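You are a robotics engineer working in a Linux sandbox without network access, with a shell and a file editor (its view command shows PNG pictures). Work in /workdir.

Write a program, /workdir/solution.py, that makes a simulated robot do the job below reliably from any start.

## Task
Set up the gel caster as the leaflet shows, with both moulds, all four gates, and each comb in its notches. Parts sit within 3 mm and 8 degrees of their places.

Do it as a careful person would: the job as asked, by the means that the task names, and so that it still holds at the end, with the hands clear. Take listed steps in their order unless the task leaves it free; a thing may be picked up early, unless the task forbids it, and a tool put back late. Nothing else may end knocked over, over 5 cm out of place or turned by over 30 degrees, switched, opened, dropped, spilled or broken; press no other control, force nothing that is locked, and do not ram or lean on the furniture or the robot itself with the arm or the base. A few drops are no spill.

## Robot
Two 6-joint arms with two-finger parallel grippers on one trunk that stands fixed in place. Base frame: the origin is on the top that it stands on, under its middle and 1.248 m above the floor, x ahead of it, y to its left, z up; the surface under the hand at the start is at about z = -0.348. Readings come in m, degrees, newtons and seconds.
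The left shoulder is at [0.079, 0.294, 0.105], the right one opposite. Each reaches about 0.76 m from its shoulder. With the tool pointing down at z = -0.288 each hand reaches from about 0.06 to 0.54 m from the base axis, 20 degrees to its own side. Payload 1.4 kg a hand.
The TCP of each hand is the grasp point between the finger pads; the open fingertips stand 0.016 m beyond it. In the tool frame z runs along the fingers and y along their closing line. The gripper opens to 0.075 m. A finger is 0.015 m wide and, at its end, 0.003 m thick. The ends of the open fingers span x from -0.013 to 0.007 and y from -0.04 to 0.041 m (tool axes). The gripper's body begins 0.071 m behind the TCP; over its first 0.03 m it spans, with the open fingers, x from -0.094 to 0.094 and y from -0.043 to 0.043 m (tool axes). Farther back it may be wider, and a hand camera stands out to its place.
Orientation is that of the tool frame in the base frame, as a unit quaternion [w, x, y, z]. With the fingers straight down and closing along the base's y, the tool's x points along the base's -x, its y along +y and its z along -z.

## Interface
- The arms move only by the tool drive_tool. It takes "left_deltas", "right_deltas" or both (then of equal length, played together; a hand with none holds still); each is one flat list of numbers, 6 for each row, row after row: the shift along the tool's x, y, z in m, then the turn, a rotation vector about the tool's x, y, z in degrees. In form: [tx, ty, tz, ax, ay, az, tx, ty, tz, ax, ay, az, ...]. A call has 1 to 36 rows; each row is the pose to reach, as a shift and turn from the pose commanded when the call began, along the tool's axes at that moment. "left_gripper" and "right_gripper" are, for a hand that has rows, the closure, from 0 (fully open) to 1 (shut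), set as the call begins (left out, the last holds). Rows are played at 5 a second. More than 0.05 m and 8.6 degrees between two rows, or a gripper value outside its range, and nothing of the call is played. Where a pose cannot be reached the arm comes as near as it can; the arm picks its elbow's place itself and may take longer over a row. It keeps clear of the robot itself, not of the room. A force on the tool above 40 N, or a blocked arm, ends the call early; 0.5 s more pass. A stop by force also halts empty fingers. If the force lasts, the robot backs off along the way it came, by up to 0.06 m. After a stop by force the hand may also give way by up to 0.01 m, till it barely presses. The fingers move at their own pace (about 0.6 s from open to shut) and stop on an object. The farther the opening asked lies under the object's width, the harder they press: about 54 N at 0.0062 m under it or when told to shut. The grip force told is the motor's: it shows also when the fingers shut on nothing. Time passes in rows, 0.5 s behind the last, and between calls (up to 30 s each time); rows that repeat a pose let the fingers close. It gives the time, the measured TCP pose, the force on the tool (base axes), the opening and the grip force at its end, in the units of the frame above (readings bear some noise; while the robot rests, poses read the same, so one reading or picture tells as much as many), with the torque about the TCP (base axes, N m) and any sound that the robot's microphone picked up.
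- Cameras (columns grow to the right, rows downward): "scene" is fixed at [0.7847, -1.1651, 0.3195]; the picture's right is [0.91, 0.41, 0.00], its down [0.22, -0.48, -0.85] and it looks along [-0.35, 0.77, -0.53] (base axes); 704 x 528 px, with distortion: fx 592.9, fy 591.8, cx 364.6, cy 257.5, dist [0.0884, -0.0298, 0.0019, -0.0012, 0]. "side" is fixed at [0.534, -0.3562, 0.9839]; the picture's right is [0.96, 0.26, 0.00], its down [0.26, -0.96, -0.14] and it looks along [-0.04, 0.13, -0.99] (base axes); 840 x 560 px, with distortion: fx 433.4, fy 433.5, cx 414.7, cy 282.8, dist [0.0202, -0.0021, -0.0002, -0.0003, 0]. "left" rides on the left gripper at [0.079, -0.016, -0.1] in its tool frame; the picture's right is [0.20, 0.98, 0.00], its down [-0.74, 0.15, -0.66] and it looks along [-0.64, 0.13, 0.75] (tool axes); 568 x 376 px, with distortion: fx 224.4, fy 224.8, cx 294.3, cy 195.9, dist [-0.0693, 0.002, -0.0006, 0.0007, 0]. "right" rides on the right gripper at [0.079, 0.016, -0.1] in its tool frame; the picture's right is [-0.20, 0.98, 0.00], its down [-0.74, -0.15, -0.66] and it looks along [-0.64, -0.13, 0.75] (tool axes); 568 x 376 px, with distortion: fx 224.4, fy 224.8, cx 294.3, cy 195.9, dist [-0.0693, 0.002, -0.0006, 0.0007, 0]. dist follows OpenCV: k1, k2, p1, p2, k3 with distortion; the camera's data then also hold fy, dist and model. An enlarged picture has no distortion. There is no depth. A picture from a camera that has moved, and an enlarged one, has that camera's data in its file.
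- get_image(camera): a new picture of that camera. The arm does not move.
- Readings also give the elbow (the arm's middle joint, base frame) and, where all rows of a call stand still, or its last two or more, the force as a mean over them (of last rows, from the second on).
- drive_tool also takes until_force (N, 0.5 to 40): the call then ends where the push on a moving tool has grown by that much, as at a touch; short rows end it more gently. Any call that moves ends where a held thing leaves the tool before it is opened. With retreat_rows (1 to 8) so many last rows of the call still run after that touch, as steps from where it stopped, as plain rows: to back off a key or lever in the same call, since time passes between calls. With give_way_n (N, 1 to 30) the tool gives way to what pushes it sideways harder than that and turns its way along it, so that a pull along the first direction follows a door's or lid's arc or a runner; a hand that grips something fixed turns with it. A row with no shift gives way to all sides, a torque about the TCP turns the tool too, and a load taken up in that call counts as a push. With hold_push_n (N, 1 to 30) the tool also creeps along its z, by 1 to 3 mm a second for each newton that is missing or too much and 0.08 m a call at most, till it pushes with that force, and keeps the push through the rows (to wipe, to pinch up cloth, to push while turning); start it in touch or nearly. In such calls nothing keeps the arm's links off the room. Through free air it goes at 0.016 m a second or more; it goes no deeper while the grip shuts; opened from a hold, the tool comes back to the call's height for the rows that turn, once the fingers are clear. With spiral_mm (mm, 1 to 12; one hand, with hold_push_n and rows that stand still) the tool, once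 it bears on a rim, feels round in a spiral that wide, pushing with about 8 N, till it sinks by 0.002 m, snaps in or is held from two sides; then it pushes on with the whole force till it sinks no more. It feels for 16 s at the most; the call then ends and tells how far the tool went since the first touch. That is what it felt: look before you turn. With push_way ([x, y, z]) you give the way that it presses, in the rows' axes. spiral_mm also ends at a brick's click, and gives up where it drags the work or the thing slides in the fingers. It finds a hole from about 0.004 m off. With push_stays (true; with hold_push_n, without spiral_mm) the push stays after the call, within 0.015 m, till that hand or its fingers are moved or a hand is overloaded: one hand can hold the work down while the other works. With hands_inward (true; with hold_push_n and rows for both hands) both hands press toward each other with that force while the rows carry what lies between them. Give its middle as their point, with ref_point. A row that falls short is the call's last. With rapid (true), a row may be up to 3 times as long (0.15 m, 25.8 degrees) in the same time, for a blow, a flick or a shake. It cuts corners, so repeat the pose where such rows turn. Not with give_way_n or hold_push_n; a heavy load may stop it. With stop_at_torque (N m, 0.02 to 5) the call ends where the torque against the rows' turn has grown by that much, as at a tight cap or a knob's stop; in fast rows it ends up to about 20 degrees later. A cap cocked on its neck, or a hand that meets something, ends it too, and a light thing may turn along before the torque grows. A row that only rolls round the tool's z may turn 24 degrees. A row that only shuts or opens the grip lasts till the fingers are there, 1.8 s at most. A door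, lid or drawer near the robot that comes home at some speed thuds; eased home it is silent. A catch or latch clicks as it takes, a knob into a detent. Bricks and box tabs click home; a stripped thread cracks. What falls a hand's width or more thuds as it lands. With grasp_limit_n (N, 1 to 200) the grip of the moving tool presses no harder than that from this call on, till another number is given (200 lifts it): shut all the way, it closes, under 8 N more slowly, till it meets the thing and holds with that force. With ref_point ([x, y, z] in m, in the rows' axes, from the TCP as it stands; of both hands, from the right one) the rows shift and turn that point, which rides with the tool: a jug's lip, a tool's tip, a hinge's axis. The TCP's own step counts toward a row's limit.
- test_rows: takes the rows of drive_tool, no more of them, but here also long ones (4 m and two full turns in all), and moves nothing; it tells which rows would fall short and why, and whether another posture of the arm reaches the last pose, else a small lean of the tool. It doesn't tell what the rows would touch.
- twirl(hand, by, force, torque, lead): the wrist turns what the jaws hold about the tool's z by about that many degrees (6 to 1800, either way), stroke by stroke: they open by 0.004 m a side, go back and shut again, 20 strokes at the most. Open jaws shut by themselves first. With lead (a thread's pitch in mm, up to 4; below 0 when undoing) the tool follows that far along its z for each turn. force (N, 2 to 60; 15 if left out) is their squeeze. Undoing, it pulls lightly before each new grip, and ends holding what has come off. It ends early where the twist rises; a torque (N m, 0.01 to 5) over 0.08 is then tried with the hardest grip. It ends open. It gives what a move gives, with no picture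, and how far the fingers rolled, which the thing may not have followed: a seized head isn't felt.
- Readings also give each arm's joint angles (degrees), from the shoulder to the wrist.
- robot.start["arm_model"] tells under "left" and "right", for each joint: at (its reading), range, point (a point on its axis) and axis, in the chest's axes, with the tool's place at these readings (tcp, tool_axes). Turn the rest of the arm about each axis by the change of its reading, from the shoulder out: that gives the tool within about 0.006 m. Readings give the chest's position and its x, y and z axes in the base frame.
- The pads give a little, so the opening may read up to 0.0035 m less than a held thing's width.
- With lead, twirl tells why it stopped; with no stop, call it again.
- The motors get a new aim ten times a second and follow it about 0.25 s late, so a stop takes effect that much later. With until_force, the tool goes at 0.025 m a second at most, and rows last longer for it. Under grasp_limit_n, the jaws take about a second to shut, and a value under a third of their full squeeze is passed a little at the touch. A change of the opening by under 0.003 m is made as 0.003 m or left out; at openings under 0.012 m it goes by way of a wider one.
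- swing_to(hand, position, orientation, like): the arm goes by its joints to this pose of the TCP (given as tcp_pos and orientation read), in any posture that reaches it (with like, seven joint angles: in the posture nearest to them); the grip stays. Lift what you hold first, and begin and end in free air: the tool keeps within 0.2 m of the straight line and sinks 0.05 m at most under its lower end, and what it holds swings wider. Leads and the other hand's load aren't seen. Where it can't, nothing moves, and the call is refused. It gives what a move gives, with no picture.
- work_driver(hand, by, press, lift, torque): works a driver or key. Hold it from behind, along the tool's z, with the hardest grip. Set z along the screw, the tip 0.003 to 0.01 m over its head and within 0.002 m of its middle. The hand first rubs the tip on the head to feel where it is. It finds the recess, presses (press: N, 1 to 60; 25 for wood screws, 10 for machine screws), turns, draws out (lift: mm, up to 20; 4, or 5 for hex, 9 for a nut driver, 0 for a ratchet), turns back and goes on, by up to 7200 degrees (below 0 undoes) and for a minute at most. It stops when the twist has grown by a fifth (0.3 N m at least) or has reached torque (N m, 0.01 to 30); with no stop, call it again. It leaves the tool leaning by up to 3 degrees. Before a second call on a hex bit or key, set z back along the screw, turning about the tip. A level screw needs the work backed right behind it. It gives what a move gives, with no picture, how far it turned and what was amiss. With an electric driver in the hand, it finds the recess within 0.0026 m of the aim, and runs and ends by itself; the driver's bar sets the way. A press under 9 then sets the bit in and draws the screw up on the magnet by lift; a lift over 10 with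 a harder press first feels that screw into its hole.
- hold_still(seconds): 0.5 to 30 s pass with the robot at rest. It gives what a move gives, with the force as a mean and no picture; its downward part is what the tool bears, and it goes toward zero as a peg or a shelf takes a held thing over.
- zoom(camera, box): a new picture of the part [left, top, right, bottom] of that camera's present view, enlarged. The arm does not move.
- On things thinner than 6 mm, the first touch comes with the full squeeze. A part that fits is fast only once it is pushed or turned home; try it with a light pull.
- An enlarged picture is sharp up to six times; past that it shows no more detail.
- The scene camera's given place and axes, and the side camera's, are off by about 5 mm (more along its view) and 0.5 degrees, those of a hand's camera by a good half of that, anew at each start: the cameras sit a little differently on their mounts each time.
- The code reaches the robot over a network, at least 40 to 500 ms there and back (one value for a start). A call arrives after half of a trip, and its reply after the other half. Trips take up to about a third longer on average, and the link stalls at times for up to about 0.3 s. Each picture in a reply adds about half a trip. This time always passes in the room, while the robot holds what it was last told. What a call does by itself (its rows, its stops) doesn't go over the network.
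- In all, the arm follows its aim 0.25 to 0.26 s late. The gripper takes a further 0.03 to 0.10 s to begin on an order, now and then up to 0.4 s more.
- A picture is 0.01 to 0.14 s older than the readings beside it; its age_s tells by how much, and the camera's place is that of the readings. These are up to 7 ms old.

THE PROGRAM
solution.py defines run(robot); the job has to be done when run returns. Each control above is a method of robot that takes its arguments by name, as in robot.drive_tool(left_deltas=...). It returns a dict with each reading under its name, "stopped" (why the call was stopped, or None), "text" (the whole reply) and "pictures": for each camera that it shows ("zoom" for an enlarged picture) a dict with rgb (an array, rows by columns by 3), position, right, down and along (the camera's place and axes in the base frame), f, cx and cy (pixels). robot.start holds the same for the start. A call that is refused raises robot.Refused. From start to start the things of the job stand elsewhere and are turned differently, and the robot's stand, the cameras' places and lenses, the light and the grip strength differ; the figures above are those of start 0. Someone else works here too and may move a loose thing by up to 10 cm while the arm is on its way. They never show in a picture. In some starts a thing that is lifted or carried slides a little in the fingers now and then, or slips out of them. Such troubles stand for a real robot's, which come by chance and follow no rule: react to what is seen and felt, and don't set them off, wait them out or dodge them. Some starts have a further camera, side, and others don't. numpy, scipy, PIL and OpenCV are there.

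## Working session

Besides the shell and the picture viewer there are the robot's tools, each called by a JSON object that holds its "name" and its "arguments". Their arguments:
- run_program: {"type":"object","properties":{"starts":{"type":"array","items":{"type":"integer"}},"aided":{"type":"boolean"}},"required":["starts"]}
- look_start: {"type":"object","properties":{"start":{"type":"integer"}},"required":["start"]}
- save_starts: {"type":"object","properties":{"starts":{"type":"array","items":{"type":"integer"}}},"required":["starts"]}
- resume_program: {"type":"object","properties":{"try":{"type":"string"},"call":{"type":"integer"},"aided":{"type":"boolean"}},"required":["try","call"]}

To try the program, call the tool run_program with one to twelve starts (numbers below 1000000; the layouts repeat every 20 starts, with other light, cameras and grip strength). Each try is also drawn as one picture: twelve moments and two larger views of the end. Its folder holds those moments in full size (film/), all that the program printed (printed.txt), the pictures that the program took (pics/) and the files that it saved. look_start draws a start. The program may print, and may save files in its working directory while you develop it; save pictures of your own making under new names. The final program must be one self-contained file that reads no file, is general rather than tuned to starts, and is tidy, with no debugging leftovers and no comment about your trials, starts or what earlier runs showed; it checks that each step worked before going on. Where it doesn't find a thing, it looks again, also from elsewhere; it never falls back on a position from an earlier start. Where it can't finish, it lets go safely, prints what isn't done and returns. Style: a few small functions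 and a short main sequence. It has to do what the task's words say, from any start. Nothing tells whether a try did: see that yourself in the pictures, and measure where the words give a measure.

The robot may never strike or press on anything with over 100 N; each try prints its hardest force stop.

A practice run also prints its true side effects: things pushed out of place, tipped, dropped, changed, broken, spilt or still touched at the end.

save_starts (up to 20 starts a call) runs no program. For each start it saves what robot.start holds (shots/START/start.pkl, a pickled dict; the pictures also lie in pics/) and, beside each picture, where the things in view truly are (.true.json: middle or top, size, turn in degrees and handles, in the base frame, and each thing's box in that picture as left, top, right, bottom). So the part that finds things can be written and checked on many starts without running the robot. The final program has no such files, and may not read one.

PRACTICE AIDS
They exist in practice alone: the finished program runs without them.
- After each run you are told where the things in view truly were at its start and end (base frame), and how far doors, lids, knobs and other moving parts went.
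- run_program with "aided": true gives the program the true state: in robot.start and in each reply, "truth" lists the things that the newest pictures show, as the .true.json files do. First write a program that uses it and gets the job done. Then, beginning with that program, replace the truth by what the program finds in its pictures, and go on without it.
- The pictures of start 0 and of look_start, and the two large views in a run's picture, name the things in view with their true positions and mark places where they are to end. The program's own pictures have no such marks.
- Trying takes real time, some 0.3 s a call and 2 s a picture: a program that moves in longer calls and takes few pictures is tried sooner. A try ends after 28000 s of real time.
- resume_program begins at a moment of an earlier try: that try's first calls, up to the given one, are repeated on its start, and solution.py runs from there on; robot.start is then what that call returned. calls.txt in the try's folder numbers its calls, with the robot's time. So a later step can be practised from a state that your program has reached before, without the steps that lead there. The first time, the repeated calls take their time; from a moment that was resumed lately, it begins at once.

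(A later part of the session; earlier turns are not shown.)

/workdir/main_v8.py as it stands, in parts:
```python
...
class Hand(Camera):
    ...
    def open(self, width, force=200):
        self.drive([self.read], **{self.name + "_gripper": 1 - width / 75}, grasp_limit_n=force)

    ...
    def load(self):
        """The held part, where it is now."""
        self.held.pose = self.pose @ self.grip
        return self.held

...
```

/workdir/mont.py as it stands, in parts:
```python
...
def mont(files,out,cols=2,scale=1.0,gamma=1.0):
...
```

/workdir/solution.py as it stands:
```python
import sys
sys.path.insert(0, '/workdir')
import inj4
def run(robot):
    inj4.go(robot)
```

{"name": "run_program", "arguments": {"starts": [620,621,624,626,628,629,630,632,633,639], "aided": true}}

```text
start 620: the program ran to its end; ended at 338 s after 220 calls; force stops 0; side effects: none; picture: runs/033_start620/film.png
truly, at the start (base frame, m): gel mould middle [0.353, -0.155, -0.329], turned 90.0 degrees; casting gate middle [0.409, -0.28, -0.316], turned 90.0 degrees; coarse comb middle [0.409, 0.36, -0.315], turned 90.0 degrees; casting gate middle [0.365, -0.28, -0.316], turned 90.0 degrees; fine comb middle [0.365, 0.36, -0.315], turned 90.0 degrees; gel mould middle [0.353, 0.235, -0.329], turned 90.0 degrees; casting gate middle [0.321, -0.28, -0.316], turned 90.0 degrees; fine comb middle [0.277, 0.36, -0.315], turned 90.0 degrees; casting gate middle [0.277, -0.28, -0.316], turned 90.0 degrees; coarse comb middle [0.321, 0.36, -0.315], turned 90.0 degrees; foil cap middle [0.035, -0.225, -0.182], turned -85.0 degrees
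truly, at the end (base frame, m): gel mould middle [0.353, -0.016, -0.315], turned 90.0 degrees; casting gate middle [0.38, -0.202, -0.341], turned 71.0 degrees; coarse comb middle [0.409, 0.36, -0.315], turned 90.0 degrees; casting gate middle [0.365, -0.28, -0.316], turned 90.0 degrees; fine comb middle [0.365, 0.36, -0.315], turned 90.0 degrees; gel mould middle [0.353, 0.096, -0.315], turned 90.0 degrees; casting gate middle [0.292, -0.158, -0.341], turned -86.0 degrees; fine comb middle [0.277, 0.36, -0.315], turned 90.0 degrees; casting gate middle [0.406, 0.097, -0.31], turned 90.0 degrees; coarse comb middle [0.321, 0.36, -0.315], turned 90.0 degrees; foil cap middle [0.035, -0.225, -0.182], turned -85.0 degrees; remote control middle [-0.02, -0.515, 0.01], turned -98.0 degrees; comb holder middle [0.343, 0.36, -0.328], turned 90.0 degrees; gate holder middle [0.343, -0.28, -0.334], turned 90.0 degrees
truly, parts that move: film box flap turns from 0 (shut) to 120 (open) degrees: 16 at the start, 16 to 16 on the way, 16 at the end; rear unit fourth drawer slides from 0 (shut) to 300 (open) mm: 0 at the start, 0 to 0 on the way, 0 at the end
Stopped: the gate rack is nowhere to be seen.
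Not in place: gate, gate, coarse comb, fine comb, fine comb, coarse comb
notes ['#176 find gate rack', 'refined gate rack 0.66>0.70']
looks 52 min score 0.57 median 0.77 real 617 cpu 123

start 621: the program ran to its end; ended at 751 s after 405 calls; force stops 0; side effects: none; picture: runs/033_start621/film.png
truly, at the start (base frame, m): gel mould middle [0.353, -0.155, -0.329], turned 90.0 degrees; casting gate middle [0.409, -0.28, -0.316], turned 90.0 degrees; coarse comb middle [0.409, 0.36, -0.315], turned 90.0 degrees; casting gate middle [0.365, -0.28, -0.316], turned 90.0 degrees; fine comb middle [0.365, 0.36, -0.315], turned 90.0 degrees; gel mould middle [0.353, 0.235, -0.329], turned 90.0 degrees; casting gate middle [0.321, -0.28, -0.316], turned 90.0 degrees; fine comb middle [0.277, 0.36, -0.315], turned 90.0 degrees; casting gate middle [0.277, -0.28, -0.316], turned 90.0 degrees; coarse comb middle [0.321, 0.36, -0.315], turned 90.0 degrees; foil cap middle [0.035, -0.225, -0.182], turned -85.0 degrees
truly, at the end (base frame, m): gel mould middle [0.353, -0.016, -0.315], turned 90.0 degrees; casting gate middle [0.459, -0.031, -0.33], turned 144.0 degrees; coarse comb middle [0.353, 0.097, -0.302], turned 90.0 degrees; casting gate middle [0.299, -0.016, -0.31], turned 90.0 degrees; fine comb middle [0.321, 0.097, -0.302], turned 90.0 degrees; gel mould middle [0.354, 0.097, -0.315], turned 90.0 degrees; casting gate middle [0.23, 0.097, -0.341], turned 109.0 degrees; fine comb middle [0.353, -0.015, -0.302], turned 90.0 degrees; casting gate middle [0.407, 0.096, -0.31], turned 90.0 degrees; coarse comb middle [0.378, 0.304, -0.34], turned 9.0 degrees; foil cap middle [0.035, -0.225, -0.182], turned -85.0 degrees; remote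 control middle [-0.02, -0.515, 0.01], turned -98.0 degrees; comb holder middle [0.344, 0.36, -0.328], turned 90.0 degrees; gate holder middle [0.343, -0.28, -0.334], turned 90.0 degrees
truly, parts that move: film box flap turns from 0 (shut) to 120 (open) degrees: 16 at the start, 16 to 16 on the way, 16 at the end
The gel caster is set up.
notes ['refined caster 0.68>0.74', '#296 jam fine comb', '#312 jam fine comb', 'refined caster 0.64>0.68']
looks 136 min score 0.65 median 0.74 real 1140 cpu 181

start 624: the program ran to its end; ended at 577 s after 315 calls; force stops 0; side effects: none; picture: runs/033_start624/film.png
truly, at the start (base frame, m): gel mould middle [0.297, 0.105, 0.019], turned -90.0 degrees; casting gate middle [0.241, 0.23, 0.032], turned -90.0 degrees; coarse comb middle [0.241, -0.41, 0.033], turned -90.0 degrees; casting gate middle [0.285, 0.23, 0.032], turned -90.0 degrees; fine comb middle [0.285, -0.41, 0.033], turned -90.0 degrees; gel mould middle [0.297, -0.285, 0.019], turned -90.0 degrees; casting gate middle [0.329, 0.23, 0.032], turned -90.0 degrees; fine comb middle [0.373, -0.41, 0.033], turned -90.0 degrees; casting gate middle [0.373, 0.23, 0.032], turned -90.0 degrees; coarse comb middle [0.329, -0.41, 0.033], turned -90.0 degrees; gate holder middle [0.307, 0.23, 0.014], turned -90.0 degrees; comb holder middle [0.307, -0.41, 0.02], turned -90.0 degrees; gel caster middle [0.288, -0.09, 0.023], turned -90.0 degrees; gel kit tray middle [0.307, -0.09, 0.006], turned -90.0 degrees; leaflet middle [0.26, 0.607, 0.133], turned -68.0 degrees; foil cap middle [0.615, 0.175, 0.166], turned 95.0 degrees
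truly, at the end (base frame, m): gel mould middle [0.297, -0.033, 0.033], turned -90.0 degrees; casting gate middle [0.244, -0.145, 0.038], turned -90.0 degrees; coarse comb middle [0.245, -0.41, 0.033], turned -91.0 degrees; casting gate middle [0.283, 0.1, 0.007], turned -91.0 degrees; fine comb middle [0.356, -0.246, 0.007], turned -89.0 degrees; gel mould middle [0.297, -0.146, 0.033], turned -90.0 degrees; casting gate middle [0.35, 0.227, 0.027], turned -89.0 degrees; fine comb middle [0.296, -0.036, 0.046], turned -90.0 degrees; casting gate middle [0.35, -0.033, 0.038], turned -90.0 degrees; coarse comb middle [0.297, -0.146, 0.046], turned -90.0 degrees; comb holder middle [0.312, -0.411, 0.02], turned -91.0 degrees; gate holder middle [0.312, 0.23, 0.014], turned -89.0 degrees; foil cap middle [0.615, 0.175, 0.166], turned 95.0 degrees; conical flask middle [0.615, 0.175, 0.088], turned 95.0 degrees; gel caster middle [0.288, -0.09, 0.023], turned -90.0 degrees; gel kit tray middle [0.307, -0.09, 0.006], turned -90.0 degrees
truly, parts that move: film box flap turns from 0 (shut) to 120 (open) degrees: 16 at the start, 16 to 16 on the way, 16 at the end
Stopped: no hand reaches a comb and its place.
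Not in place: coarse comb, fine comb
notes ['refined gate rack 0.68>0.71', 'refined gate rack 0.62>0.70', 'refined gate rack 0.66>0.70']
looks 91 min score 0.66 median 0.74 real 882 cpu 146

start 626: the program ran to its end; ended at 419 s after 228 calls; force stops 0; side effects: none; picture: runs/033_start626/film.png
truly, at the start (base frame, m): gel mould middle [0.353, -0.255, -0.329], turned 90.0 degrees; casting gate middle [0.409, -0.38, -0.316], turned 90.0 degrees; coarse comb middle [0.409, 0.26, -0.315], turned 90.0 degrees; casting gate middle [0.365, -0.38, -0.316], turned 90.0 degrees; fine comb middle [0.365, 0.26, -0.315], turned 90.0 degrees; gel mould middle [0.353, 0.135, -0.329], turned 90.0 degrees; casting gate middle [0.321, -0.38, -0.316], turned 90.0 degrees; fine comb middle [0.277, 0.26, -0.315], turned 90.0 degrees; casting gate middle [0.277, -0.38, -0.316], turned 90.0 degrees; coarse comb middle [0.321, 0.26, -0.315], turned 90.0 degrees; foil cap middle [0.035, -0.325, -0.182], turned -85.0 degrees
truly, at the end (base frame, m): gel mould middle [0.353, -0.116, -0.315], turned 90.0 degrees; casting gate middle [0.434, -0.231, -0.341], turned 80.0 degrees; coarse comb middle [0.409, 0.26, -0.315], turned 90.0 degrees; casting gate middle [0.447, -0.003, -0.329], turned 141.0 degrees; fine comb middle [0.365, 0.26, -0.315], turned 90.0 degrees; gel mould middle [0.353, -0.004, -0.315], turned 90.0 degrees; casting gate middle [0.3, -0.11, -0.301], turned 81.0 degrees; fine comb middle [0.328, 0.159, -0.341], turned 106.0 degrees; casting gate middle [0.278, -0.342, -0.318], turned 90.0 degrees; coarse comb middle [0.329, -0.119, -0.294], turned 82.0 degrees; foil cap middle [0.035, -0.325, -0.182], turned -85.0 degrees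; remote control middle [-0.02, -0.615, 0.01], turned -98.0 degrees; comb holder middle [0.343, 0.26, -0.328], turned 90.0 degrees; gate holder middle [0.344, -0.38, -0.334], turned 90.0 degrees
truly, parts that move: film box flap turns from 0 (shut) to 120 (open) degrees: 16 at the start, 16 to 16 on the way, 16 at the end
Stopped: the right hand does not get where it should.
Not in place: coarse comb, fine comb, coarse comb
notes ['#122 heard: thud', '#223 right hand out of reach, approached as far as the arm c', '#224 right hand out of reach, approached as far as the arm c', '#225 right hand out of reach, approached as far as the arm c', '#226 right hand out of reach, approached as far as the arm c']
looks 53 min score 0.58 median 0.73 real 674 cpu 119

start 628: the program ran to its end; ended at 899 s after 496 calls; force stops 0; side effects: none; picture: runs/033_start628/film.png
truly, at the start (base frame, m): gel mould middle [0.403, -0.205, -0.329], turned 90.0 degrees; casting gate middle [0.459, -0.33, -0.316], turned 90.0 degrees; coarse comb middle [0.459, 0.31, -0.315], turned 90.0 degrees; casting gate middle [0.415, -0.33, -0.316], turned 90.0 degrees; fine comb middle [0.415, 0.31, -0.315], turned 90.0 degrees; gel mould middle [0.403, 0.185, -0.329], turned 90.0 degrees; casting gate middle [0.371, -0.33, -0.316], turned 90.0 degrees; fine comb middle [0.327, 0.31, -0.315], turned 90.0 degrees; casting gate middle [0.327, -0.33, -0.316], turned 90.0 degrees; coarse comb middle [0.371, 0.31, -0.315], turned 90.0 degrees; foil cap middle [0.085, -0.275, -0.182], turned -85.0 degrees; film box flap middle [0.006, 0.182, -0.211], turned to 16.0 degrees (shut 0.0, open 120.0)
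truly, at the end (base frame, m): gel mould middle [0.404, -0.066, -0.315], turned 90.0 degrees; casting gate middle [0.457, -0.066, -0.31], turned 90.0 degrees; coarse comb middle [0.459, 0.31, -0.315], turned 90.0 degrees; casting gate middle [0.413, -0.33, -0.316], turned 90.0 degrees; fine comb middle [0.415, 0.31, -0.315], turned 90.0 degrees; gel mould middle [0.403, 0.046, -0.315], turned 90.0 degrees; casting gate middle [0.457, 0.047, -0.31], turned 90.0 degrees; fine comb middle [0.327, 0.31, -0.315], turned 90.0 degrees; casting gate middle [0.305, -0.239, -0.341], turned 77.0 degrees; coarse comb middle [0.371, 0.31, -0.315], turned 90.0 degrees; foil cap middle [0.085, -0.275, -0.182], turned -85.0 degrees; remote control middle [0.03, -0.565, 0.01], turned -98.0 degrees; comb holder middle [0.393, 0.31, -0.328], turned 90.0 degrees; gate holder middle [0.391, -0.33, -0.334], turned 89.0 degrees; spray bottle trigger middle [-0.043, 0.402, -0.157], turned to -0.0 degrees (shut 0.0, open 22.0)
truly, parts that move: film box flap turns from 0 (shut) to 120 (open) degrees: 16 at the start, 16 to 16 on the way, 16 at the end; rear unit fourth drawer slides from 0 (shut) to 300 (open) mm: 0 at the start, 0 to 0 on the way, 0 at the end; spray bottle trigger turns from 0 (shut) to 22 (open) degrees: -0 at the start, -0 to -0 on the way, -0 at the end
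Stopped: the gates keep going astray.
Not in place: gate, gate, coarse comb, fine comb, fine comb, coarse comb
notes ['#163 heard: thud', '#171 find gate rack', '#219 find gate rack', '#256 find gate rack', '#293 find gate rack', '#330 find gate rack', '#376 find gate rack', '#421 find gate rack']
looks 64 min score 0.44 median 0.74 real 1393 cpu 402

start 629: the program ran to its end; ended at 600 s after 283 calls; force stops 0; side effects: none; picture: runs/033_start629/film.png
truly, at the start (base frame, m): gel mould middle [0.297, 0.205, 0.019], turned -90.0 degrees; casting gate middle [0.241, 0.33, 0.032], turned -90.0 degrees; coarse comb middle [0.241, -0.31, 0.033], turned -90.0 degrees; casting gate middle [0.285, 0.33, 0.032], turned -90.0 degrees; fine comb middle [0.285, -0.31, 0.033], turned -90.0 degrees; gel mould middle [0.297, -0.185, 0.019], turned -90.0 degrees; casting gate middle [0.329, 0.33, 0.032], turned -90.0 degrees; fine comb middle [0.373, -0.31, 0.033], turned -90.0 degrees; casting gate middle [0.373, 0.33, 0.032], turned -90.0 degrees; coarse comb middle [0.329, -0.31, 0.033], turned -90.0 degrees; comb holder middle [0.307, -0.31, 0.02], turned -90.0 degrees; gate holder middle [0.307, 0.33, 0.014], turned -90.0 degrees; foil cap middle [0.615, 0.275, 0.166], turned 95.0 degrees; gel caster middle [0.288, 0.01, 0.023], turned -90.0 degrees; gel kit tray middle [0.307, 0.01, 0.006], turned -90.0 degrees; conical flask middle [0.615, 0.275, 0.088], turned 95.0 degrees
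truly, at the end (base frame, m): gel mould middle [0.297, 0.066, 0.033], turned -90.0 degrees; casting gate middle [0.345, 0.129, 0.027], turned -90.0 degrees; coarse comb middle [0.241, -0.31, 0.033], turned -90.0 degrees; casting gate middle [0.351, -0.045, 0.038], turned -89.0 degrees; fine comb middle [0.285, -0.31, 0.033], turned -90.0 degrees; gel mould middle [0.297, -0.046, 0.033], turned -90.0 degrees; casting gate middle [0.331, 0.33, 0.032], turned -90.0 degrees; fine comb middle [0.373, -0.31, 0.033], turned -90.0 degrees; casting gate middle [0.375, 0.33, 0.032], turned -90.0 degrees; coarse comb middle [0.329, -0.31, 0.033], turned -90.0 degrees; comb holder middle [0.307, -0.31, 0.02], turned -90.0 degrees; gate holder middle [0.309, 0.33, 0.014], turned -90.0 degrees; foil cap middle [0.615, 0.275, 0.166], turned 95.0 degrees; conical flask middle [0.615, 0.275, 0.088], turned 95.0 degrees; gel caster middle [0.288, 0.01, 0.023], turned -90.0 degrees; gel kit tray middle [0.307, 0.01, 0.006], turned -90.0 degrees
truly, parts that move: film box flap turns from 0 (shut) to 120 (open) degrees: 16 at the start, 16 to 16 on the way, 16 at the end
Stopped: the gates keep going astray.
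Not in place: gate, gate, gate, coarse comb, fine comb, fine comb, coarse comb
notes ['#145 find caster', '#159 find caster', '#175 find caster', '#189 find caster', '#203 find caster', '#217 find caster', '#231 find caster', '#245 find caster']
looks 69 min score 0.56 median 0.75 real 985 cpu 251

start 630: the program ran to its end; ended at 1063 s after 575 calls; force stops 0; side effects: none; picture: runs/033_start630/film.png
truly, at the start (base frame, m): gel mould middle [0.353, -0.155, -0.329], turned 90.0 degrees; casting gate middle [0.409, -0.28, -0.316], turned 90.0 degrees; coarse comb middle [0.409, 0.36, -0.315], turned 90.0 degrees; casting gate middle [0.365, -0.28, -0.316], turned 90.0 degrees; fine comb middle [0.365, 0.36, -0.315], turned 90.0 degrees; gel mould middle [0.353, 0.235, -0.329], turned 90.0 degrees; casting gate middle [0.321, -0.28, -0.316], turned 90.0 degrees; fine comb middle [0.277, 0.36, -0.315], turned 90.0 degrees; casting gate middle [0.277, -0.28, -0.316], turned 90.0 degrees; coarse comb middle [0.321, 0.36, -0.315], turned 90.0 degrees; foil cap middle [0.035, -0.225, -0.182], turned -85.0 degrees
truly, at the end (base frame, m): gel mould middle [0.353, -0.016, -0.315], turned 90.0 degrees; casting gate middle [0.406, -0.016, -0.31], turned 90.0 degrees; coarse comb middle [0.398, 0.178, -0.334], turned 87.0 degrees; casting gate middle [0.34, -0.172, -0.327], turned 89.0 degrees; fine comb middle [0.364, 0.36, -0.315], turned 90.0 degrees; gel mould middle [0.353, 0.096, -0.315], turned 90.0 degrees; casting gate middle [0.3, 0.096, -0.31], turned 90.0 degrees; fine comb middle [0.27, 0.27, -0.341], turned 90.0 degrees; casting gate middle [0.407, 0.096, -0.31], turned 90.0 degrees; coarse comb middle [0.341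, 0.264, -0.341], turned -84.0 degrees; foil cap middle [0.035, -0.225, -0.182], turned -85.0 degrees; remote control middle [-0.02, -0.515, 0.01], turned -98.0 degrees; comb holder middle [0.343, 0.36, -0.328], turned 90.0 degrees; gate holder middle [0.346, -0.28, -0.334], turned 90.0 degrees
truly, parts that move: film box flap turns from 0 (shut) to 120 (open) degrees: 16 at the start, 16 to 16 on the way, 16 at the end; rear unit fourth drawer slides from 0 (shut) to 300 (open) mm: 0 at the start, 0 to 0 on the way, 0 at the end
Stopped: the combs keep going astray.
Not in place: fine comb, fine comb
notes ['refined gate rack 0.67>0.73', 'refined gate rack 0.68>0.72', '#171 jam gate', '#181 jam gate', '#248 heard: thud', 'refined caster 0.66>0.70', '#340 find comb rack', '#356 find comb rack']
looks 127 min score 0.00 median 0.72 real 1472 cpu 361

start 632: the program ran to its end; ended at 700 s after 397 calls; force stops 0; side effects: none; picture: runs/033_start632/film.png
truly, at the start (base frame, m): gel mould middle [0.353, -0.155, -0.329], turned 90.0 degrees; casting gate middle [0.409, -0.28, -0.316], turned 90.0 degrees; coarse comb middle [0.409, 0.36, -0.315], turned 90.0 degrees; casting gate middle [0.365, -0.28, -0.316], turned 90.0 degrees; fine comb middle [0.365, 0.36, -0.315], turned 90.0 degrees; gel mould middle [0.353, 0.235, -0.329], turned 90.0 degrees; casting gate middle [0.321, -0.28, -0.316], turned 90.0 degrees; fine comb middle [0.277, 0.36, -0.315], turned 90.0 degrees; casting gate middle [0.277, -0.28, -0.316], turned 90.0 degrees; coarse comb middle [0.321, 0.36, -0.315], turned 90.0 degrees; foil cap middle [0.035, -0.225, -0.182], turned -85.0 degrees
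truly, at the end (base frame, m): gel mould middle [0.353, -0.016, -0.315], turned 90.0 degrees; casting gate middle [0.407, -0.017, -0.31], turned 90.0 degrees; coarse comb middle [0.354, 0.096, -0.302], turned 90.0 degrees; casting gate middle [0.316, -0.107, -0.327], turned -91.0 degrees; fine comb middle [0.362, 0.358, -0.311], turned 97.0 degrees; gel mould middle [0.353, 0.096, -0.315], turned 90.0 degrees; casting gate middle [0.3, 0.096, -0.31], turned 90.0 degrees; fine comb middle [0.34, 0.086, -0.283], turned 86.0 degrees; casting gate middle [0.387, -0.157, -0.341], turned -74.0 degrees; coarse comb middle [0.322, -0.017, -0.302], turned 90.0 degrees; foil cap middle [0.035, -0.225, -0.182], turned -85.0 degrees; remote control middle [-0.02, -0.515, 0.01], turned -98.0 degrees; comb holder middle [0.343, 0.36, -0.328], turned 90.0 degrees; gate holder middle [0.343, -0.28, -0.334], turned 90.0 degrees
truly, parts that move: film box flap turns from 0 (shut) to 120 (open) degrees: 16 at the start, 16 to 16 on the way, 16 at the end; rear unit fourth drawer slides from 0 (shut) to 300 (open) mm: 0 at the start, 0 to 0 on the way, 0 at the end
Stopped: the combs keep going astray.
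Not in place: fine comb
notes ['refined caster 0.67>0.73', 'refined caster 0.68>0.76', 'refined caster 0.66>0.69', '#310 find comb rack', '#322 find comb rack', '#336 find comb rack', '#349 find comb rack', '#363 find comb rack']
looks 111 min score 0.55 median 0.73 real 1084 cpu 215

start 633: the program ran to its end; ended at 219 s after 125 calls; force stops 0; side effects: none; picture: runs/033_start633/film.png
truly, at the start (base frame, m): gel mould middle [0.353, -0.155, -0.329], turned 90.0 degrees; casting gate middle [0.409, -0.28, -0.316], turned 90.0 degrees; coarse comb middle [0.409, 0.36, -0.315], turned 90.0 degrees; casting gate middle [0.365, -0.28, -0.316], turned 90.0 degrees; fine comb middle [0.365, 0.36, -0.315], turned 90.0 degrees; gel mould middle [0.353, 0.235, -0.329], turned 90.0 degrees; casting gate middle [0.321, -0.28, -0.316], turned 90.0 degrees; fine comb middle [0.277, 0.36, -0.315], turned 90.0 degrees; casting gate middle [0.277, -0.28, -0.316], turned 90.0 degrees; coarse comb middle [0.321, 0.36, -0.315], turned 90.0 degrees; foil cap middle [0.035, -0.225, -0.182], turned -85.0 degrees
truly, at the end (base frame, m): gel mould middle [0.353, -0.016, -0.315], turned 90.0 degrees; casting gate middle [0.41, -0.28, -0.316], turned 90.0 degrees; coarse comb middle [0.409, 0.36, -0.315], turned 90.0 degrees; casting gate middle [0.366, -0.28, -0.316], turned 90.0 degrees; fine comb middle [0.365, 0.36, -0.315], turned 90.0 degrees; gel mould middle [0.353, 0.096, -0.315], turned 90.0 degrees; casting gate middle [0.322, -0.28, -0.316], turned 90.0 degrees; fine comb middle [0.277, 0.36, -0.315], turned 90.0 degrees; casting gate middle [0.389, 0.046, -0.295], turned 83.0 degrees; coarse comb middle [0.321, 0.36, -0.315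], turned 90.0 degrees; foil cap middle [0.035, -0.225, -0.182], turned -85.0 degrees; remote control middle [-0.02, -0.515, 0.01], turned -98.0 degrees; gate holder middle [0.344, -0.28, -0.334], turned 90.0 degrees; comb holder middle [0.343, 0.36, -0.328], turned 90.0 degrees
truly, parts that move: film box flap turns from 0 (shut) to 120 (open) degrees: 16 at the start, 16 to 16 on the way, 16 at the end; rear unit fourth drawer slides from 0 (shut) to 300 (open) mm: 0 at the start, 0 to 0 on the way, 0 at the end
Stopped: the left hand does not get where it should.
Not in place: gate, gate, gate, gate, coarse comb, fine comb, fine comb, coarse comb
notes ['#120 left hand out of reach, approached as far as the arm ca', '#121 left hand out of reach, approached as far as the arm ca', '#122 left hand out of reach, approached as far as the arm ca', '#123 left hand out of reach, approached as far as the arm ca']
looks 32 min score 0.44 median 0.75 real 439 cpu 82

start 639: the program ran to its end; ended at 859 s after 391 calls; force stops 0; side effects: none; picture: runs/033_start639/film.png
truly, at the start (base frame, m): gel mould middle [0.297, 0.205, 0.019], turned -90.0 degrees; casting gate middle [0.241, 0.33, 0.032], turned -90.0 degrees; coarse comb middle [0.241, -0.31, 0.033], turned -90.0 degrees; casting gate middle [0.285, 0.33, 0.032], turned -90.0 degrees; fine comb middle [0.285, -0.31, 0.033], turned -90.0 degrees; gel mould middle [0.297, -0.185, 0.019], turned -90.0 degrees; casting gate middle [0.329, 0.33, 0.032], turned -90.0 degrees; fine comb middle [0.373, -0.31, 0.033], turned -90.0 degrees; casting gate middle [0.373, 0.33, 0.032], turned -90.0 degrees; coarse comb middle [0.329, -0.31, 0.033], turned -90.0 degrees; comb holder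 middle [0.307, -0.31, 0.02], turned -90.0 degrees; gate holder middle [0.307, 0.33, 0.014], turned -90.0 degrees; foil cap middle [0.615, 0.275, 0.166], turned 95.0 degrees; gel caster middle [0.288, 0.01, 0.023], turned -90.0 degrees; gel kit tray middle [0.307, 0.01, 0.006], turned -90.0 degrees; conical flask middle [0.615, 0.275, 0.088], turned 95.0 degrees
truly, at the end (base frame, m): gel mould middle [0.297, 0.066, 0.033], turned -90.0 degrees; casting gate middle [0.244, 0.067, 0.038], turned -90.0 degrees; coarse comb middle [0.242, -0.31, 0.033], turned -90.0 degrees; casting gate middle [0.243, -0.045, 0.038], turned -90.0 degrees; fine comb middle [0.286, -0.31, 0.033], turned -90.0 degrees; gel mould middle [0.296, -0.046, 0.033], turned -90.0 degrees; casting gate middle [0.35, -0.045, 0.038], turned -90.0 degrees; fine comb middle [0.374, -0.31, 0.033], turned -90.0 degrees; casting gate middle [0.352, 0.105, 0.059], turned -90.0 degrees; coarse comb middle [0.286, -0.227, 0.027], turned 53.0 degrees; comb holder middle [0.307, -0.31, 0.02], turned -90.0 degrees; gate holder middle [0.311, 0.33, 0.014], turned -90.0 degrees; foil cap middle [0.615, 0.275, 0.166], turned 95.0 degrees; conical flask middle [0.615, 0.275, 0.088], turned 95.0 degrees; gel caster middle [0.288, 0.01, 0.023], turned -90.0 degrees; gel kit tray middle [0.307, 0.01, 0.006], turned -90.0 degrees
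truly, parts that move: film box flap turns from 0 (shut) to 120 (open) degrees: 16 at the start, 16 to 16 on the way, 16 at the end
Stopped: the combs keep going astray.
Not in place: coarse comb, fine comb, fine comb, coarse comb
notes ['#223 find caster', '#239 find caster', '#255 find caster', '#271 find caster', '#287 find caster', '#303 find caster', '#319 find caster', '#335 find caster']
looks 97 min score 0.63 median 0.75 real 1314 cpu 379
```

```bash
cd /workdir && cp main_v8.py solution.py; grep -c INJECT runs/033_*/log.txt | cut -d: -f2 | tr '\n' ' '; python3 - <<'EOF'
import glob,pickle,cv2,mont
ims=[]
for f in sorted(glob.glob('runs/033_*/D*.pkl')):
    d=pickle.load(open(f,'rb')); i=cv2.resize(d['pics'][1]['rgb'][:,:,::-1],(300,200),interpolation=cv2.INTER_AREA); cv2.putText(i,f[14:17]+f[-6:-4]+' '+d['kind'],(3,14),0,0.5,(0,255,255),1); ims.append(i)
print(len(ims)); mont.mont(ims,'v/drops.png',6,1.0,0.8)
EOF
```

```text
2 4 5 6 1 1 5 4 1 2 10
```

View /workdir/v/drops.png

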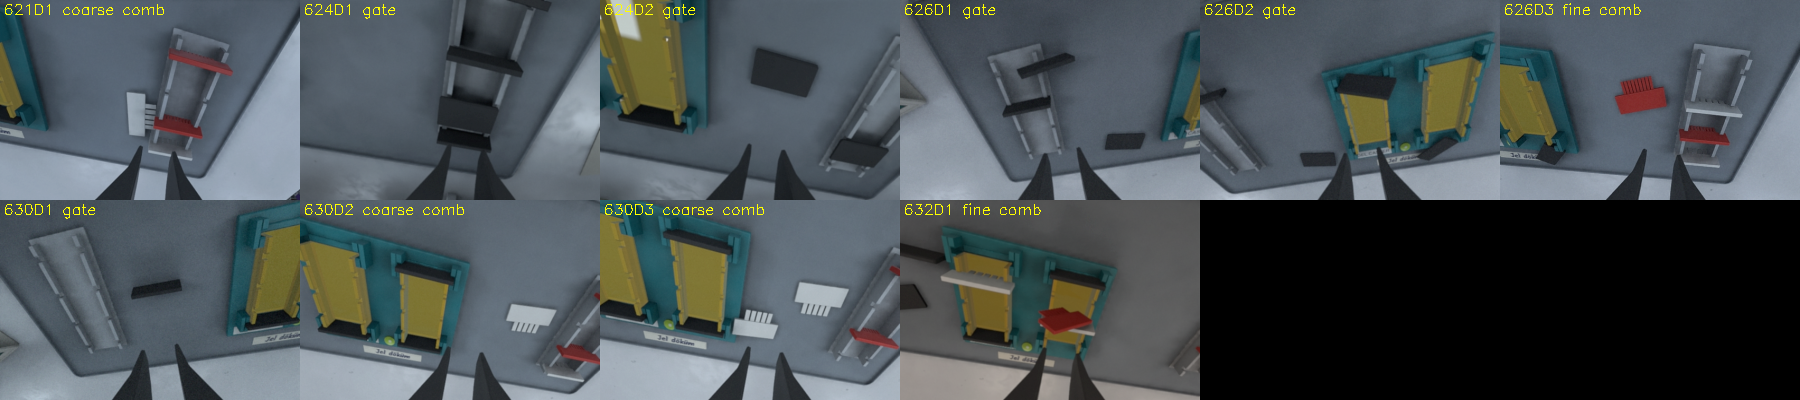

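```bash
cd /workdir && cmp main_v8.py solution.py && echo same && wc -l solution.py && sed -n 1,420p solution.py
```

```text
same
998 solution.py
"""Set up the gel caster: two moulds, four gates, four combs."""
import itertools
from collections import namedtuple
from contextlib import suppress

import cv2
import numpy as np
from numpy.linalg import inv, norm
from scipy.ndimage import maximum_filter
from scipy.optimize import linear_sum_assignment
from scipy.spatial import ConvexHull
from scipy.spatial.transform import Rotation

MM, DEG = 0.001, np.pi / 180
UNITS = np.array([MM] * 3 + [DEG] * 3)
MATCH, GOOD, CLEAR = 0.58, 0.65, 0.68  # shares of a shape's edges in a picture: enough, good, beyond doubt
RED = 1.35  # red over green, above which a comb is a fine one


class Trouble(Exception):
    """A step did not work."""


class Dropped(Trouble):
    """A part left the fingers."""


class Lost(Trouble):
    """A thing is not where it was."""


# ---------------------------------------------------------------- poses

def pose(xyz=(0, 0, 0), turn=(0, 0, 0)):
    T = np.eye(4)
    T[:3, :3] = Rotation.from_rotvec(turn).as_matrix()
    T[:3, 3] = xyz
    return T


def at(x=0, y=0, z=0, rx=0, ry=0, rz=0):
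    """A pose from millimetres and degrees."""
    return pose(*np.split(UNITS * (x, y, z, rx, ry, rz), 2))


def twist(T):
    return np.r_[T[:3, 3], Rotation.from_matrix(T[:3, :3]).as_rotvec()]


def gap(a, b):
    """Pose b as seen from pose a, in millimetres and degrees."""
    return twist(inv(a) @ b) / UNITS


def apply(T, points):
    return points @ T[:3, :3].T + T[:3, 3]


def raised(T, height):
    return at(z=height) @ T


def shift(things, motion):
    for thing in things:
        thing.pose = motion @ thing.pose


# ---------------------------------------------------------------- shapes (mm)

class Shape:
    """A union of convex solids, with points sampled along its edges."""

    def __init__(self, solids, step=2.0, rounding=0.0):
        self.rounding = rounding * MM
        solids = [np.array(s, float) * MM for s in solids]
        hulls = [np.unique(ConvexHull(s).equations.round(7) + 0.0, axis=0) for s in solids]
        self.corners = np.vstack(solids)
        self.planes = np.tile([0, 0, 0, -1.0], (len(hulls), max(map(len, hulls)), 1))
        samples = []
        for k, (corners, planes) in enumerate(zip(solids, hulls)):
            self.planes[k, :len(planes)] = planes
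            on = abs(corners @ planes[:, :3].T + planes[:, 3]) < 1e-6
            for i, j in itertools.combinations(range(len(corners)), 2):
                faces, span = planes[on[i] & on[j], :3], corners[j] - corners[i]
                count = round(norm(span) / (step * MM))
                if len(faces) == 2:
                    samples += [[corners[i] + span * (n + 0.5) / count, span / norm(span), *faces]
                                for n in range(count)]
        samples = np.array(samples)
        outward = np.linalg.pinv(samples[:, 2:]) * 0.05 * MM
        filled = sum(self.contains(samples[:, 0] + outward @ side) * 1
                     for side in ((1, 1), (1, -1), (-1, 1)))
        self.edges = samples[filled % 2 == 0]

    def contains(self, points):
        return (self.planes[..., :3] @ points.T + self.planes[..., 3:] < 0).all(1).any(0)

    def outline(self, eye):
        """The edge points, moved out to where the rounded edges are seen from the eye."""
        points, normals = self.edges[:, 0], self.edges[:, 2:]
        facing = (normals * (eye - points)[:, None]).sum(2)
        mix = np.where(facing.prod(1, keepdims=True) < 0, abs(facing[:, ::-1]), 1)
        outward = (normals * mix[..., None]).sum(1)
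        return points + self.rounding * outward / norm(outward, axis=1, keepdims=True)

    def hides(self, points, eye):
        """Which points this shape covers as seen from the eye."""
        start = self.planes[..., :3] @ points.T + self.planes[..., 3:] + 0.02 * MM
        end = (self.planes[..., :3] @ eye + self.planes[..., 3])[..., None]
        with np.errstate(divide="ignore", invalid="ignore"):
            t = start / (start - end)
        enter = np.where(start > 0, np.where(end < 0, t, 2), 0).max(1)
        leave = np.where((start <= 0) & (end > 0), t, 1).min(1)
        return (enter < leave).any(0)


def box(xs, ys, zs):
    return list(itertools.product(xs, ys, zs))


def both(value):
    return -value, value


def notched_wall(xs, length, notches, foot, top):
    """A wall along y with 8 mm deep notches, their mouths chamfered."""
    solids = [box(xs, both(length), (foot, top - 8))]
    ends = [-length, *(y + s for y in notches for s in both(2.85)), length]
    for y0, y1 in zip(ends[::2], ends[1::2]):
        tooth = box(xs, (y0, y1), (top - 8,))
        for y, inward in ((y0, 1.5), (y1, -1.5)):
            free = abs(y) == length
            tooth += box(xs, (y,), (top,)) if free else (
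                box(xs, (y,), (top - 1.5,)) + box(xs, (y + inward,), (top,)))
        solids.append(tooth)
    return solids


def caster_shape():
    solids = [box(both(107.15), (-87.45, 69.35), (3.4, 13.75))]
    for bay, end in itertools.product(both(BAY), both(1)):
        solids.append(box((bay - 30, bay + 30), (end * 50.4, end * 56.3), (13, 16.7)))
        for side in both(1):
            post = [box((34.8, 41), (41.5, 65.5), (13,)) + box((34.8,), (41.5, 65.5), (36.5,))
                    + box((36.3, 41), (41.5, 65.5), (38,))]
            for slot, mouth, far in ((50.7, 49.2, 41.5), (56.3, 57.8, 65.5)):
                post.append(box((29.6, 34.8), (slot, far), (13,)) + box((29.6, 34.8), (slot,), (36.5,))
                            + box((29.6, 34.8), (mouth, far), (38,)))
            solids += [np.array(s) * (side, end, 1) + (bay, 0, 0) for s in post]
    return Shape(solids)


def mould_shape():
    walls = [s for side in both(1) for s in notched_wall((side * 25, side * 29), 50, (-32, 0, 32), 1.2, 30)]
    return Shape([box(both(25), both(50), (1.2, 3.9))] + walls, 1.5)


def rack_shape(top):
    walls = [s for side in both(1) for s in notched_wall((side * 25, side * 30), 80, RACK_SLOTS, 2, top)]
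    return Shape([box(both(35.4), both(84.5), (0.4, 2.7))] + walls)


def finger_shape(side):
    levels = [box((6.5, back), (side * inner, side * outer), (z,)) for z, back, inner, outer in
              ((15.5, -5.15, -0.15, 2.88), (-11.3, -29, 0.74, 7.45), (-46.5, -59.4, 2.94, 21.8), (-70, -60, 3, 24))]
    return Shape([a + b for a, b in zip(levels, levels[1:])], 1.0)


BAY, PITCH = 56, 44
RACK_SLOTS = PITCH * np.arange(-1.5, 2)
SHAPES = {
    "caster": caster_shape(),
    "mould": mould_shape(),
    "gate": Shape([box(both(34), both(2.35), (1.6, 32.4)) + box(both(32.4), both(2.35), (0, 34))], 1.0),
    "fine comb": Shape([box(both(36.2), both(1.7), (0.8, 27.2))], 1.0, 0.8),
    "gate rack": rack_shape(20),
    "comb rack": rack_shape(32),
    "finger+": finger_shape(1),
    "finger-": finger_shape(-1),
}
SHAPES["coarse comb"] = SHAPES["fine comb"]
TINTS = {  # weights of log red, green and blue that make a thing stand out from the tray
    "caster": (-1.8, 1.8, 0),
    "mould": (1, 0, -1),
    "gate": (-0.5, -0.5, -0.5),
    "fine comb": (1.3, -1.3, 0),
    "coarse comb": (0.7, 0.7, 0.7),
}


class Thing:
    def __init__(self, kind, T):
        self.kind, self.shape, self.pose = kind, SHAPES[kind], T
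        self.height = (self.shape.corners[:, 2].max() + self.shape.rounding) / MM
        self.thickness, self.opening = (58, 75) if kind == "mould" else (5, 23)
        self.base, self.handled = self, False

    def moved(self, motion):
        return Thing(self.kind, motion @ self.pose)


# ---------------------------------------------------------------- seeing

class View:
    """An enlarged picture, and the pose of its camera."""

    def __init__(self, picture):
        self.rgb, self.f = picture["rgb"], picture["f"]
        self.centre = np.array([picture["cx"], picture["cy"]])
        self.size = np.array(self.rgb.shape[1::-1])
        axes = np.array([picture[k] for k in ("right", "down", "along")]).T
        self.pose = pose(picture["position"], Rotation.from_matrix(axes).as_rotvec())
        self.tone = cv2.GaussianBlur(10 * np.sqrt(self.rgb.astype(np.float32) + 4), (0, 0), 0.8)

    def project(self, points):
        local = apply(inv(self.pose), points)
        return self.f * local[..., :2] / np.maximum(local[..., 2:], 1e-3) + self.centre

    def shows(self, points, cover):
        """Indices of the points that lie in the picture and are not covered."""
        pixels = self.project(points)
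        keep = np.flatnonzero(((pixels > 3) & (pixels < self.size - 4)).all(1))
        for thing in cover:
            back = inv(thing.pose)
            keep = keep[~thing.shape.hides(apply(back, points[keep]), apply(back, self.pose[:3, 3]))]
        return keep

    def edges(self, things, cover=()):
        """The things' visible edge points and their directions, in the room."""
        points = np.vstack([apply(t.pose, t.shape.outline((inv(t.pose) @ self.pose)[:3, 3])) for t in things])
        ways = np.vstack([t.shape.edges[:, 1] @ t.pose[:3, :3].T for t in things])
        keep = self.shows(points, [*things, *cover])
        return points[keep], ways[keep]

    def trace(self, points, ways):
        """Where edge points fall in the picture, and the unit normals of their edges."""
        pixels = self.project(points)
        along = self.project(points + 1e-4 * ways) - pixels
        along /= norm(along, axis=1, keepdims=True) + 1e-12
        return pixels, along[:, ::-1] * (-1, 1)

    def redness(self, comb, cover):
        """How red a comb's bar looks: about 1 for a white one, 2 for a red one."""
        points = apply(comb.pose, np.array(box(range(-32, 33, 4), (0,), (20, 23, 26))) * MM)
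        pixels = self.project(points[self.shows(points, cover)])
        if len(pixels) < 5:
            return RED
        red, green, _ = sample(np.float32(self.rgb), pixels[None])[0].T + 8
        return np.percentile(red / green, 70)

    def edge_maps(self):
        """How much each pixel stands out as an edge, for eight directions."""
        smooth = cv2.GaussianBlur(self.tone, (0, 0), 1.0)
        du, dv = (cv2.Sobel(smooth, -1, *d) / 8 for d in ((1, 0), (0, 1)))
        slopes = [norm(du * np.cos(a) + dv * np.sin(a), axis=2) for a in np.arange(8) * np.pi / 8]
        maps = []
        for k in range(8):
            edge = np.maximum(slopes[k] - 0.7 * slopes[k - 4], 0).astype(np.float32)
            edge = cv2.GaussianBlur(edge / (edge + 1.5), (0, 0), 2.0)
            maps.append(np.pad((edge - cv2.blur(edge, (31, 31)))[1:-1, 1:-1], 1))
        return np.array(maps)

    def offsets(self, pixels, across, blur):
        """Distance along each normal to the picture's edges nearby, and how sure it is."""
        steps = np.arange(-int(3 * blur) - 4, int(3 * blur) + 5)
        line = pixels[:, None] + steps[:, None] * across[:, None]
        along = (across[:, ::-1] * (-1, 1))[:, None]
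        tone = sum(sample(self.tone, line + s * along) for s in range(-2, 3)) / 5
        slope = norm(tone[:, 2:] - tone[:, :-2], axis=2) / 2
        a, b, c = slope[:, :-2], slope[:, 1:-1], slope[:, 2:]
        where = steps[2:-2] + 0.5 * (a - c) / np.minimum(a - 2 * b + c, -1e-6)
        weight = ((b > a) & (b >= c) & (b > 0.9)) * b / (b + 3) * np.exp(-0.5 * (where / blur) ** 2)
        total = weight.sum(1)
        return (weight * where).sum(1) / (total + 1e-9), total / (total + 0.15)


def sample(image, pixels):
    u, v = np.moveaxis(pixels.astype(np.float32), -1, 0)
    return cv2.remap(image, u, v, cv2.INTER_LINEAR, borderMode=cv2.BORDER_REPLICATE)


def fit(view, things, cover, frame, spread, start=np.eye(4)):
    """The rigid motion that lays the things' edges on the picture's, and the share that match.

    spread tells how far (mm, degrees) they may be off along and about the axes of frame.
    """
    stiff = np.diag((UNITS * spread) ** -2.0)
    motion, score = start, 0.0
    for blur in np.geomspace(4, 1, 4):
        points, ways = view.edges([t.moved(motion) for t in things], cover)
        if len(points) < 20:
            return start, 0.0
        for _ in range(3):
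            pixels, across = view.trace(points, ways)
            offset, sure = view.offsets(pixels, across, blur)
            nudges = [frame @ pose(*np.split(e, 2)) @ inv(frame) for e in 1e-6 * np.eye(6)]
            J = np.array([((view.project(apply(n, points)) - pixels) * across).sum(1) for n in nudges]) * 1e6
            weighted = J * sure / (3 * blur ** 2)
            pull = weighted @ offset - stiff @ twist(inv(frame) @ motion @ frame)
            step = frame @ pose(*np.split(np.linalg.solve(weighted @ J.T + stiff, pull), 2)) @ inv(frame)
            motion, points, ways = step @ motion, apply(step, points), ways @ step[:3, :3].T
            score = sure.mean()
    return motion, score


def sweep(view, points, frame, axes, vote, count):
    """The motions on a grid (mm, degrees, in frame) whose points get the best vote, with that vote."""
    grid = np.stack(np.meshgrid(*axes, indexing="ij"), -1)
    moves, local = (grid * UNITS).reshape(-1, 6), np.float32(apply(inv(frame), points).T)
    eye, votes = inv(view.pose) @ frame, []
    for batch in np.array_split(moves, 1 + len(moves) * len(points) // 300000):
        turns = np.float32(eye[:3, :3] @ Rotation.from_rotvec(batch[:, 3:]).as_matrix())
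        x, y, z = np.moveaxis(turns @ local + np.float32(apply(eye, batch[:, :3]))[..., None], 1, 0)
        scale = np.float32(view.f) / np.maximum(z, 1e-3)
        votes.append(vote(*(np.clip(w * scale + np.float32(c + 0.5), 0, n - 1).astype(np.int32)
                            for w, c, n in zip((x, y), view.centre, view.size))))
    votes = np.concatenate(votes).reshape(grid.shape[:-1])
    best = votes.max(-1)
    peaks = sorted(map(tuple, np.argwhere(best == maximum_filter(best, 5))), key=lambda n: -best[n])
    return [(frame @ at(*grid[n][votes[n].argmax()]) @ inv(frame), best[n]) for n in peaks[:count]]


def guesses(view, things, cover, frame, reach, count):
    """The motions within reach (mm, degrees, in frame) that best lay the edges on the picture's."""
    points, ways = (a[::1 + len(a) // 300] for a in view.edges(things, cover))
    if len(points) < 20:
        return []
    pixels, across = view.trace(points, ways)
    axes = []
    for limit, way in zip(reach, np.eye(6)):
        pace = norm(view.project(apply(frame @ at(*way) @ inv(frame), points)) - pixels, axis=1).mean()
        half = round(limit * pace / 4)
        axes.append(np.linspace(-limit, limit, 2 * half + 1) if half else [0])
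    maps, bins = view.edge_maps(), np.round(np.arctan2(*across.T[::-1]) * 8 / np.pi).astype(int) % 8
    return [motion for motion, _ in sweep(view, points, frame, axes, lambda u, v: maps[bins, v, u].mean(1), count)]


def probes(thing, margin):
    """Round a thing's outline: points inside it, low and high, and outside it, low and high."""
    low, high = thing.shape.corners.min(0), thing.shape.corners.max(0)
    if thing.kind == "caster":
        high[2] = 14 * MM
    middle, half = (low + high) / 2, (high - low) / 2
    ring = [(1, 0), (0.7, 1), (0.7, -1)] if half[1] < 5 * MM else [
        (x, y * side) for side in both(1) for x, y in ((1, 0.25), (1, 0.75), (0.25, 1), (0.75, 1))]
    ring = np.vstack([ring, -np.array(ring)])
    inward = np.minimum(0.6 * margin, half[:2])
    layers = [np.c_[ring * half[:2] + np.trunc(ring) * out, np.full(len(ring), z * half[2])]
              for out, z in ((-inward, 0), (-inward, 0.6), (0.9 * margin, -1), (0.9 * margin, 1))]
    return apply(thing.pose, middle + np.stack(layers, 1))


def spot(view, things, frame, reach, turns, count):
    """The motions within reach (mm, in frame) that put the things on patches of their colour, with their vote."""
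    things, step = [t for t in things if t.kind in TINTS], 16 if reach[2] else 8
    blur = max(0.6, 2 * MM * view.f / norm(frame[:3, 3] - view.pose[:3, 3]))
    tints = cv2.GaussianBlur(np.log(view.rgb + np.float32(8)), (0, 0), blur) @ np.float32([TINTS[t.kind] for t in things]).T
    points = [probes(t, step * MM) for t in things]
    layer = np.repeat(np.arange(len(things)), [4 * len(p) for p in points])

    def contrast(u, v):
        a, b, c, d = np.moveaxis(tints[v, u, layer].reshape(len(u), -1, 4), 2, 0)
        return np.clip(np.minimum(a, b) - np.minimum(c, d), -1, 1).mean(1)

    axes = [np.arange(-limit, limit + 1, step) for limit in reach] + [[0], [0], turns]
    return sweep(view, np.vstack(points).reshape(-1, 3), frame, axes, contrast, count)


def search(view, things, cover, frame, spread, reach, count=5):
    """Like fit, from where the things are and from the best few guesses. A rack is also tried one slot on."""
    fits = [best_fit(fit(view, things, cover, frame, spread, start)
                     for start in [np.eye(4), *guesses(view, things, cover, frame, reach, count)])]
    if "rack" in things[0].kind and reach[0] > PITCH / 2:
        rack = things[0].pose
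        fits += [fit(view, things, cover, frame, spread, fits[0][0] @ rack @ at(y=y) @ inv(rack)) for y in both(PITCH)]
        fits.sort(key=lambda found: (0.5 - found[1]) * len(view.edges([t.moved(found[0]) for t in things], cover)[0]))
    return fits[0]


def best_fit(fits):
    return max(fits, key=lambda found: found[1])


def fit_lean(view, part, cover):
    """Fit one part that stands in notches, where it may lean."""
    return search(view, [part], cover, part.pose @ at(z=3), (1.5, 0.5, 0.5, 3, 0.7, 1), (0, 0, 0, 12, 0, 0), 2)


def fit_aslant(view, part, cover):
    """Fit a part that has fallen, and may lie tipped on top of something."""
    def near(tip):
        middle = tip @ part.pose @ at(z=part.height / 2)
        motion, score = search(view, [part.moved(tip)], cover, middle, [10] * 3 + [8] * 3, (24, 24, 16, 0, 0, 10), 2)
        return motion @ tip, score

    def around(motion, pitches, rolls):
        middle = motion @ part.pose @ at(z=part.height / 2)
        return best_fit(near(middle @ at(rx=rx, ry=ry) @ inv(middle) @ motion) for rx in pitches for ry in rolls)

    rough, _ = around(at(z=20), range(-24, 25, 12), range(-48, 49, 12))
    return around(rough, (-5, 0, 5), (-6, 0, 6))


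def refine(view, things, cover, motion, score):
    """Where the fit of a base is doubtful, let each of its parts lean, and keep that if it matches better."""
    if score > CLEAR:
        return motion, score
    trial = [t.moved(motion) for t in things]
    for part in trial[1:]:
        lean, match = fit_lean(view, part, [*cover, *(t for t in trial if t is not part)])
        if match > MATCH:
            shift([part], lean)
    nudge, better = fit(view, trial, cover, pose(trial[0].pose[:3, 3]), [2] * 3 + [0.7] * 3)
    if better < max(MATCH, score) + 0.03:
        return motion, score
    for thing, tried in zip(things, trial):
        thing.pose = inv(motion) @ tried.pose
    return nudge @ motion, better
```

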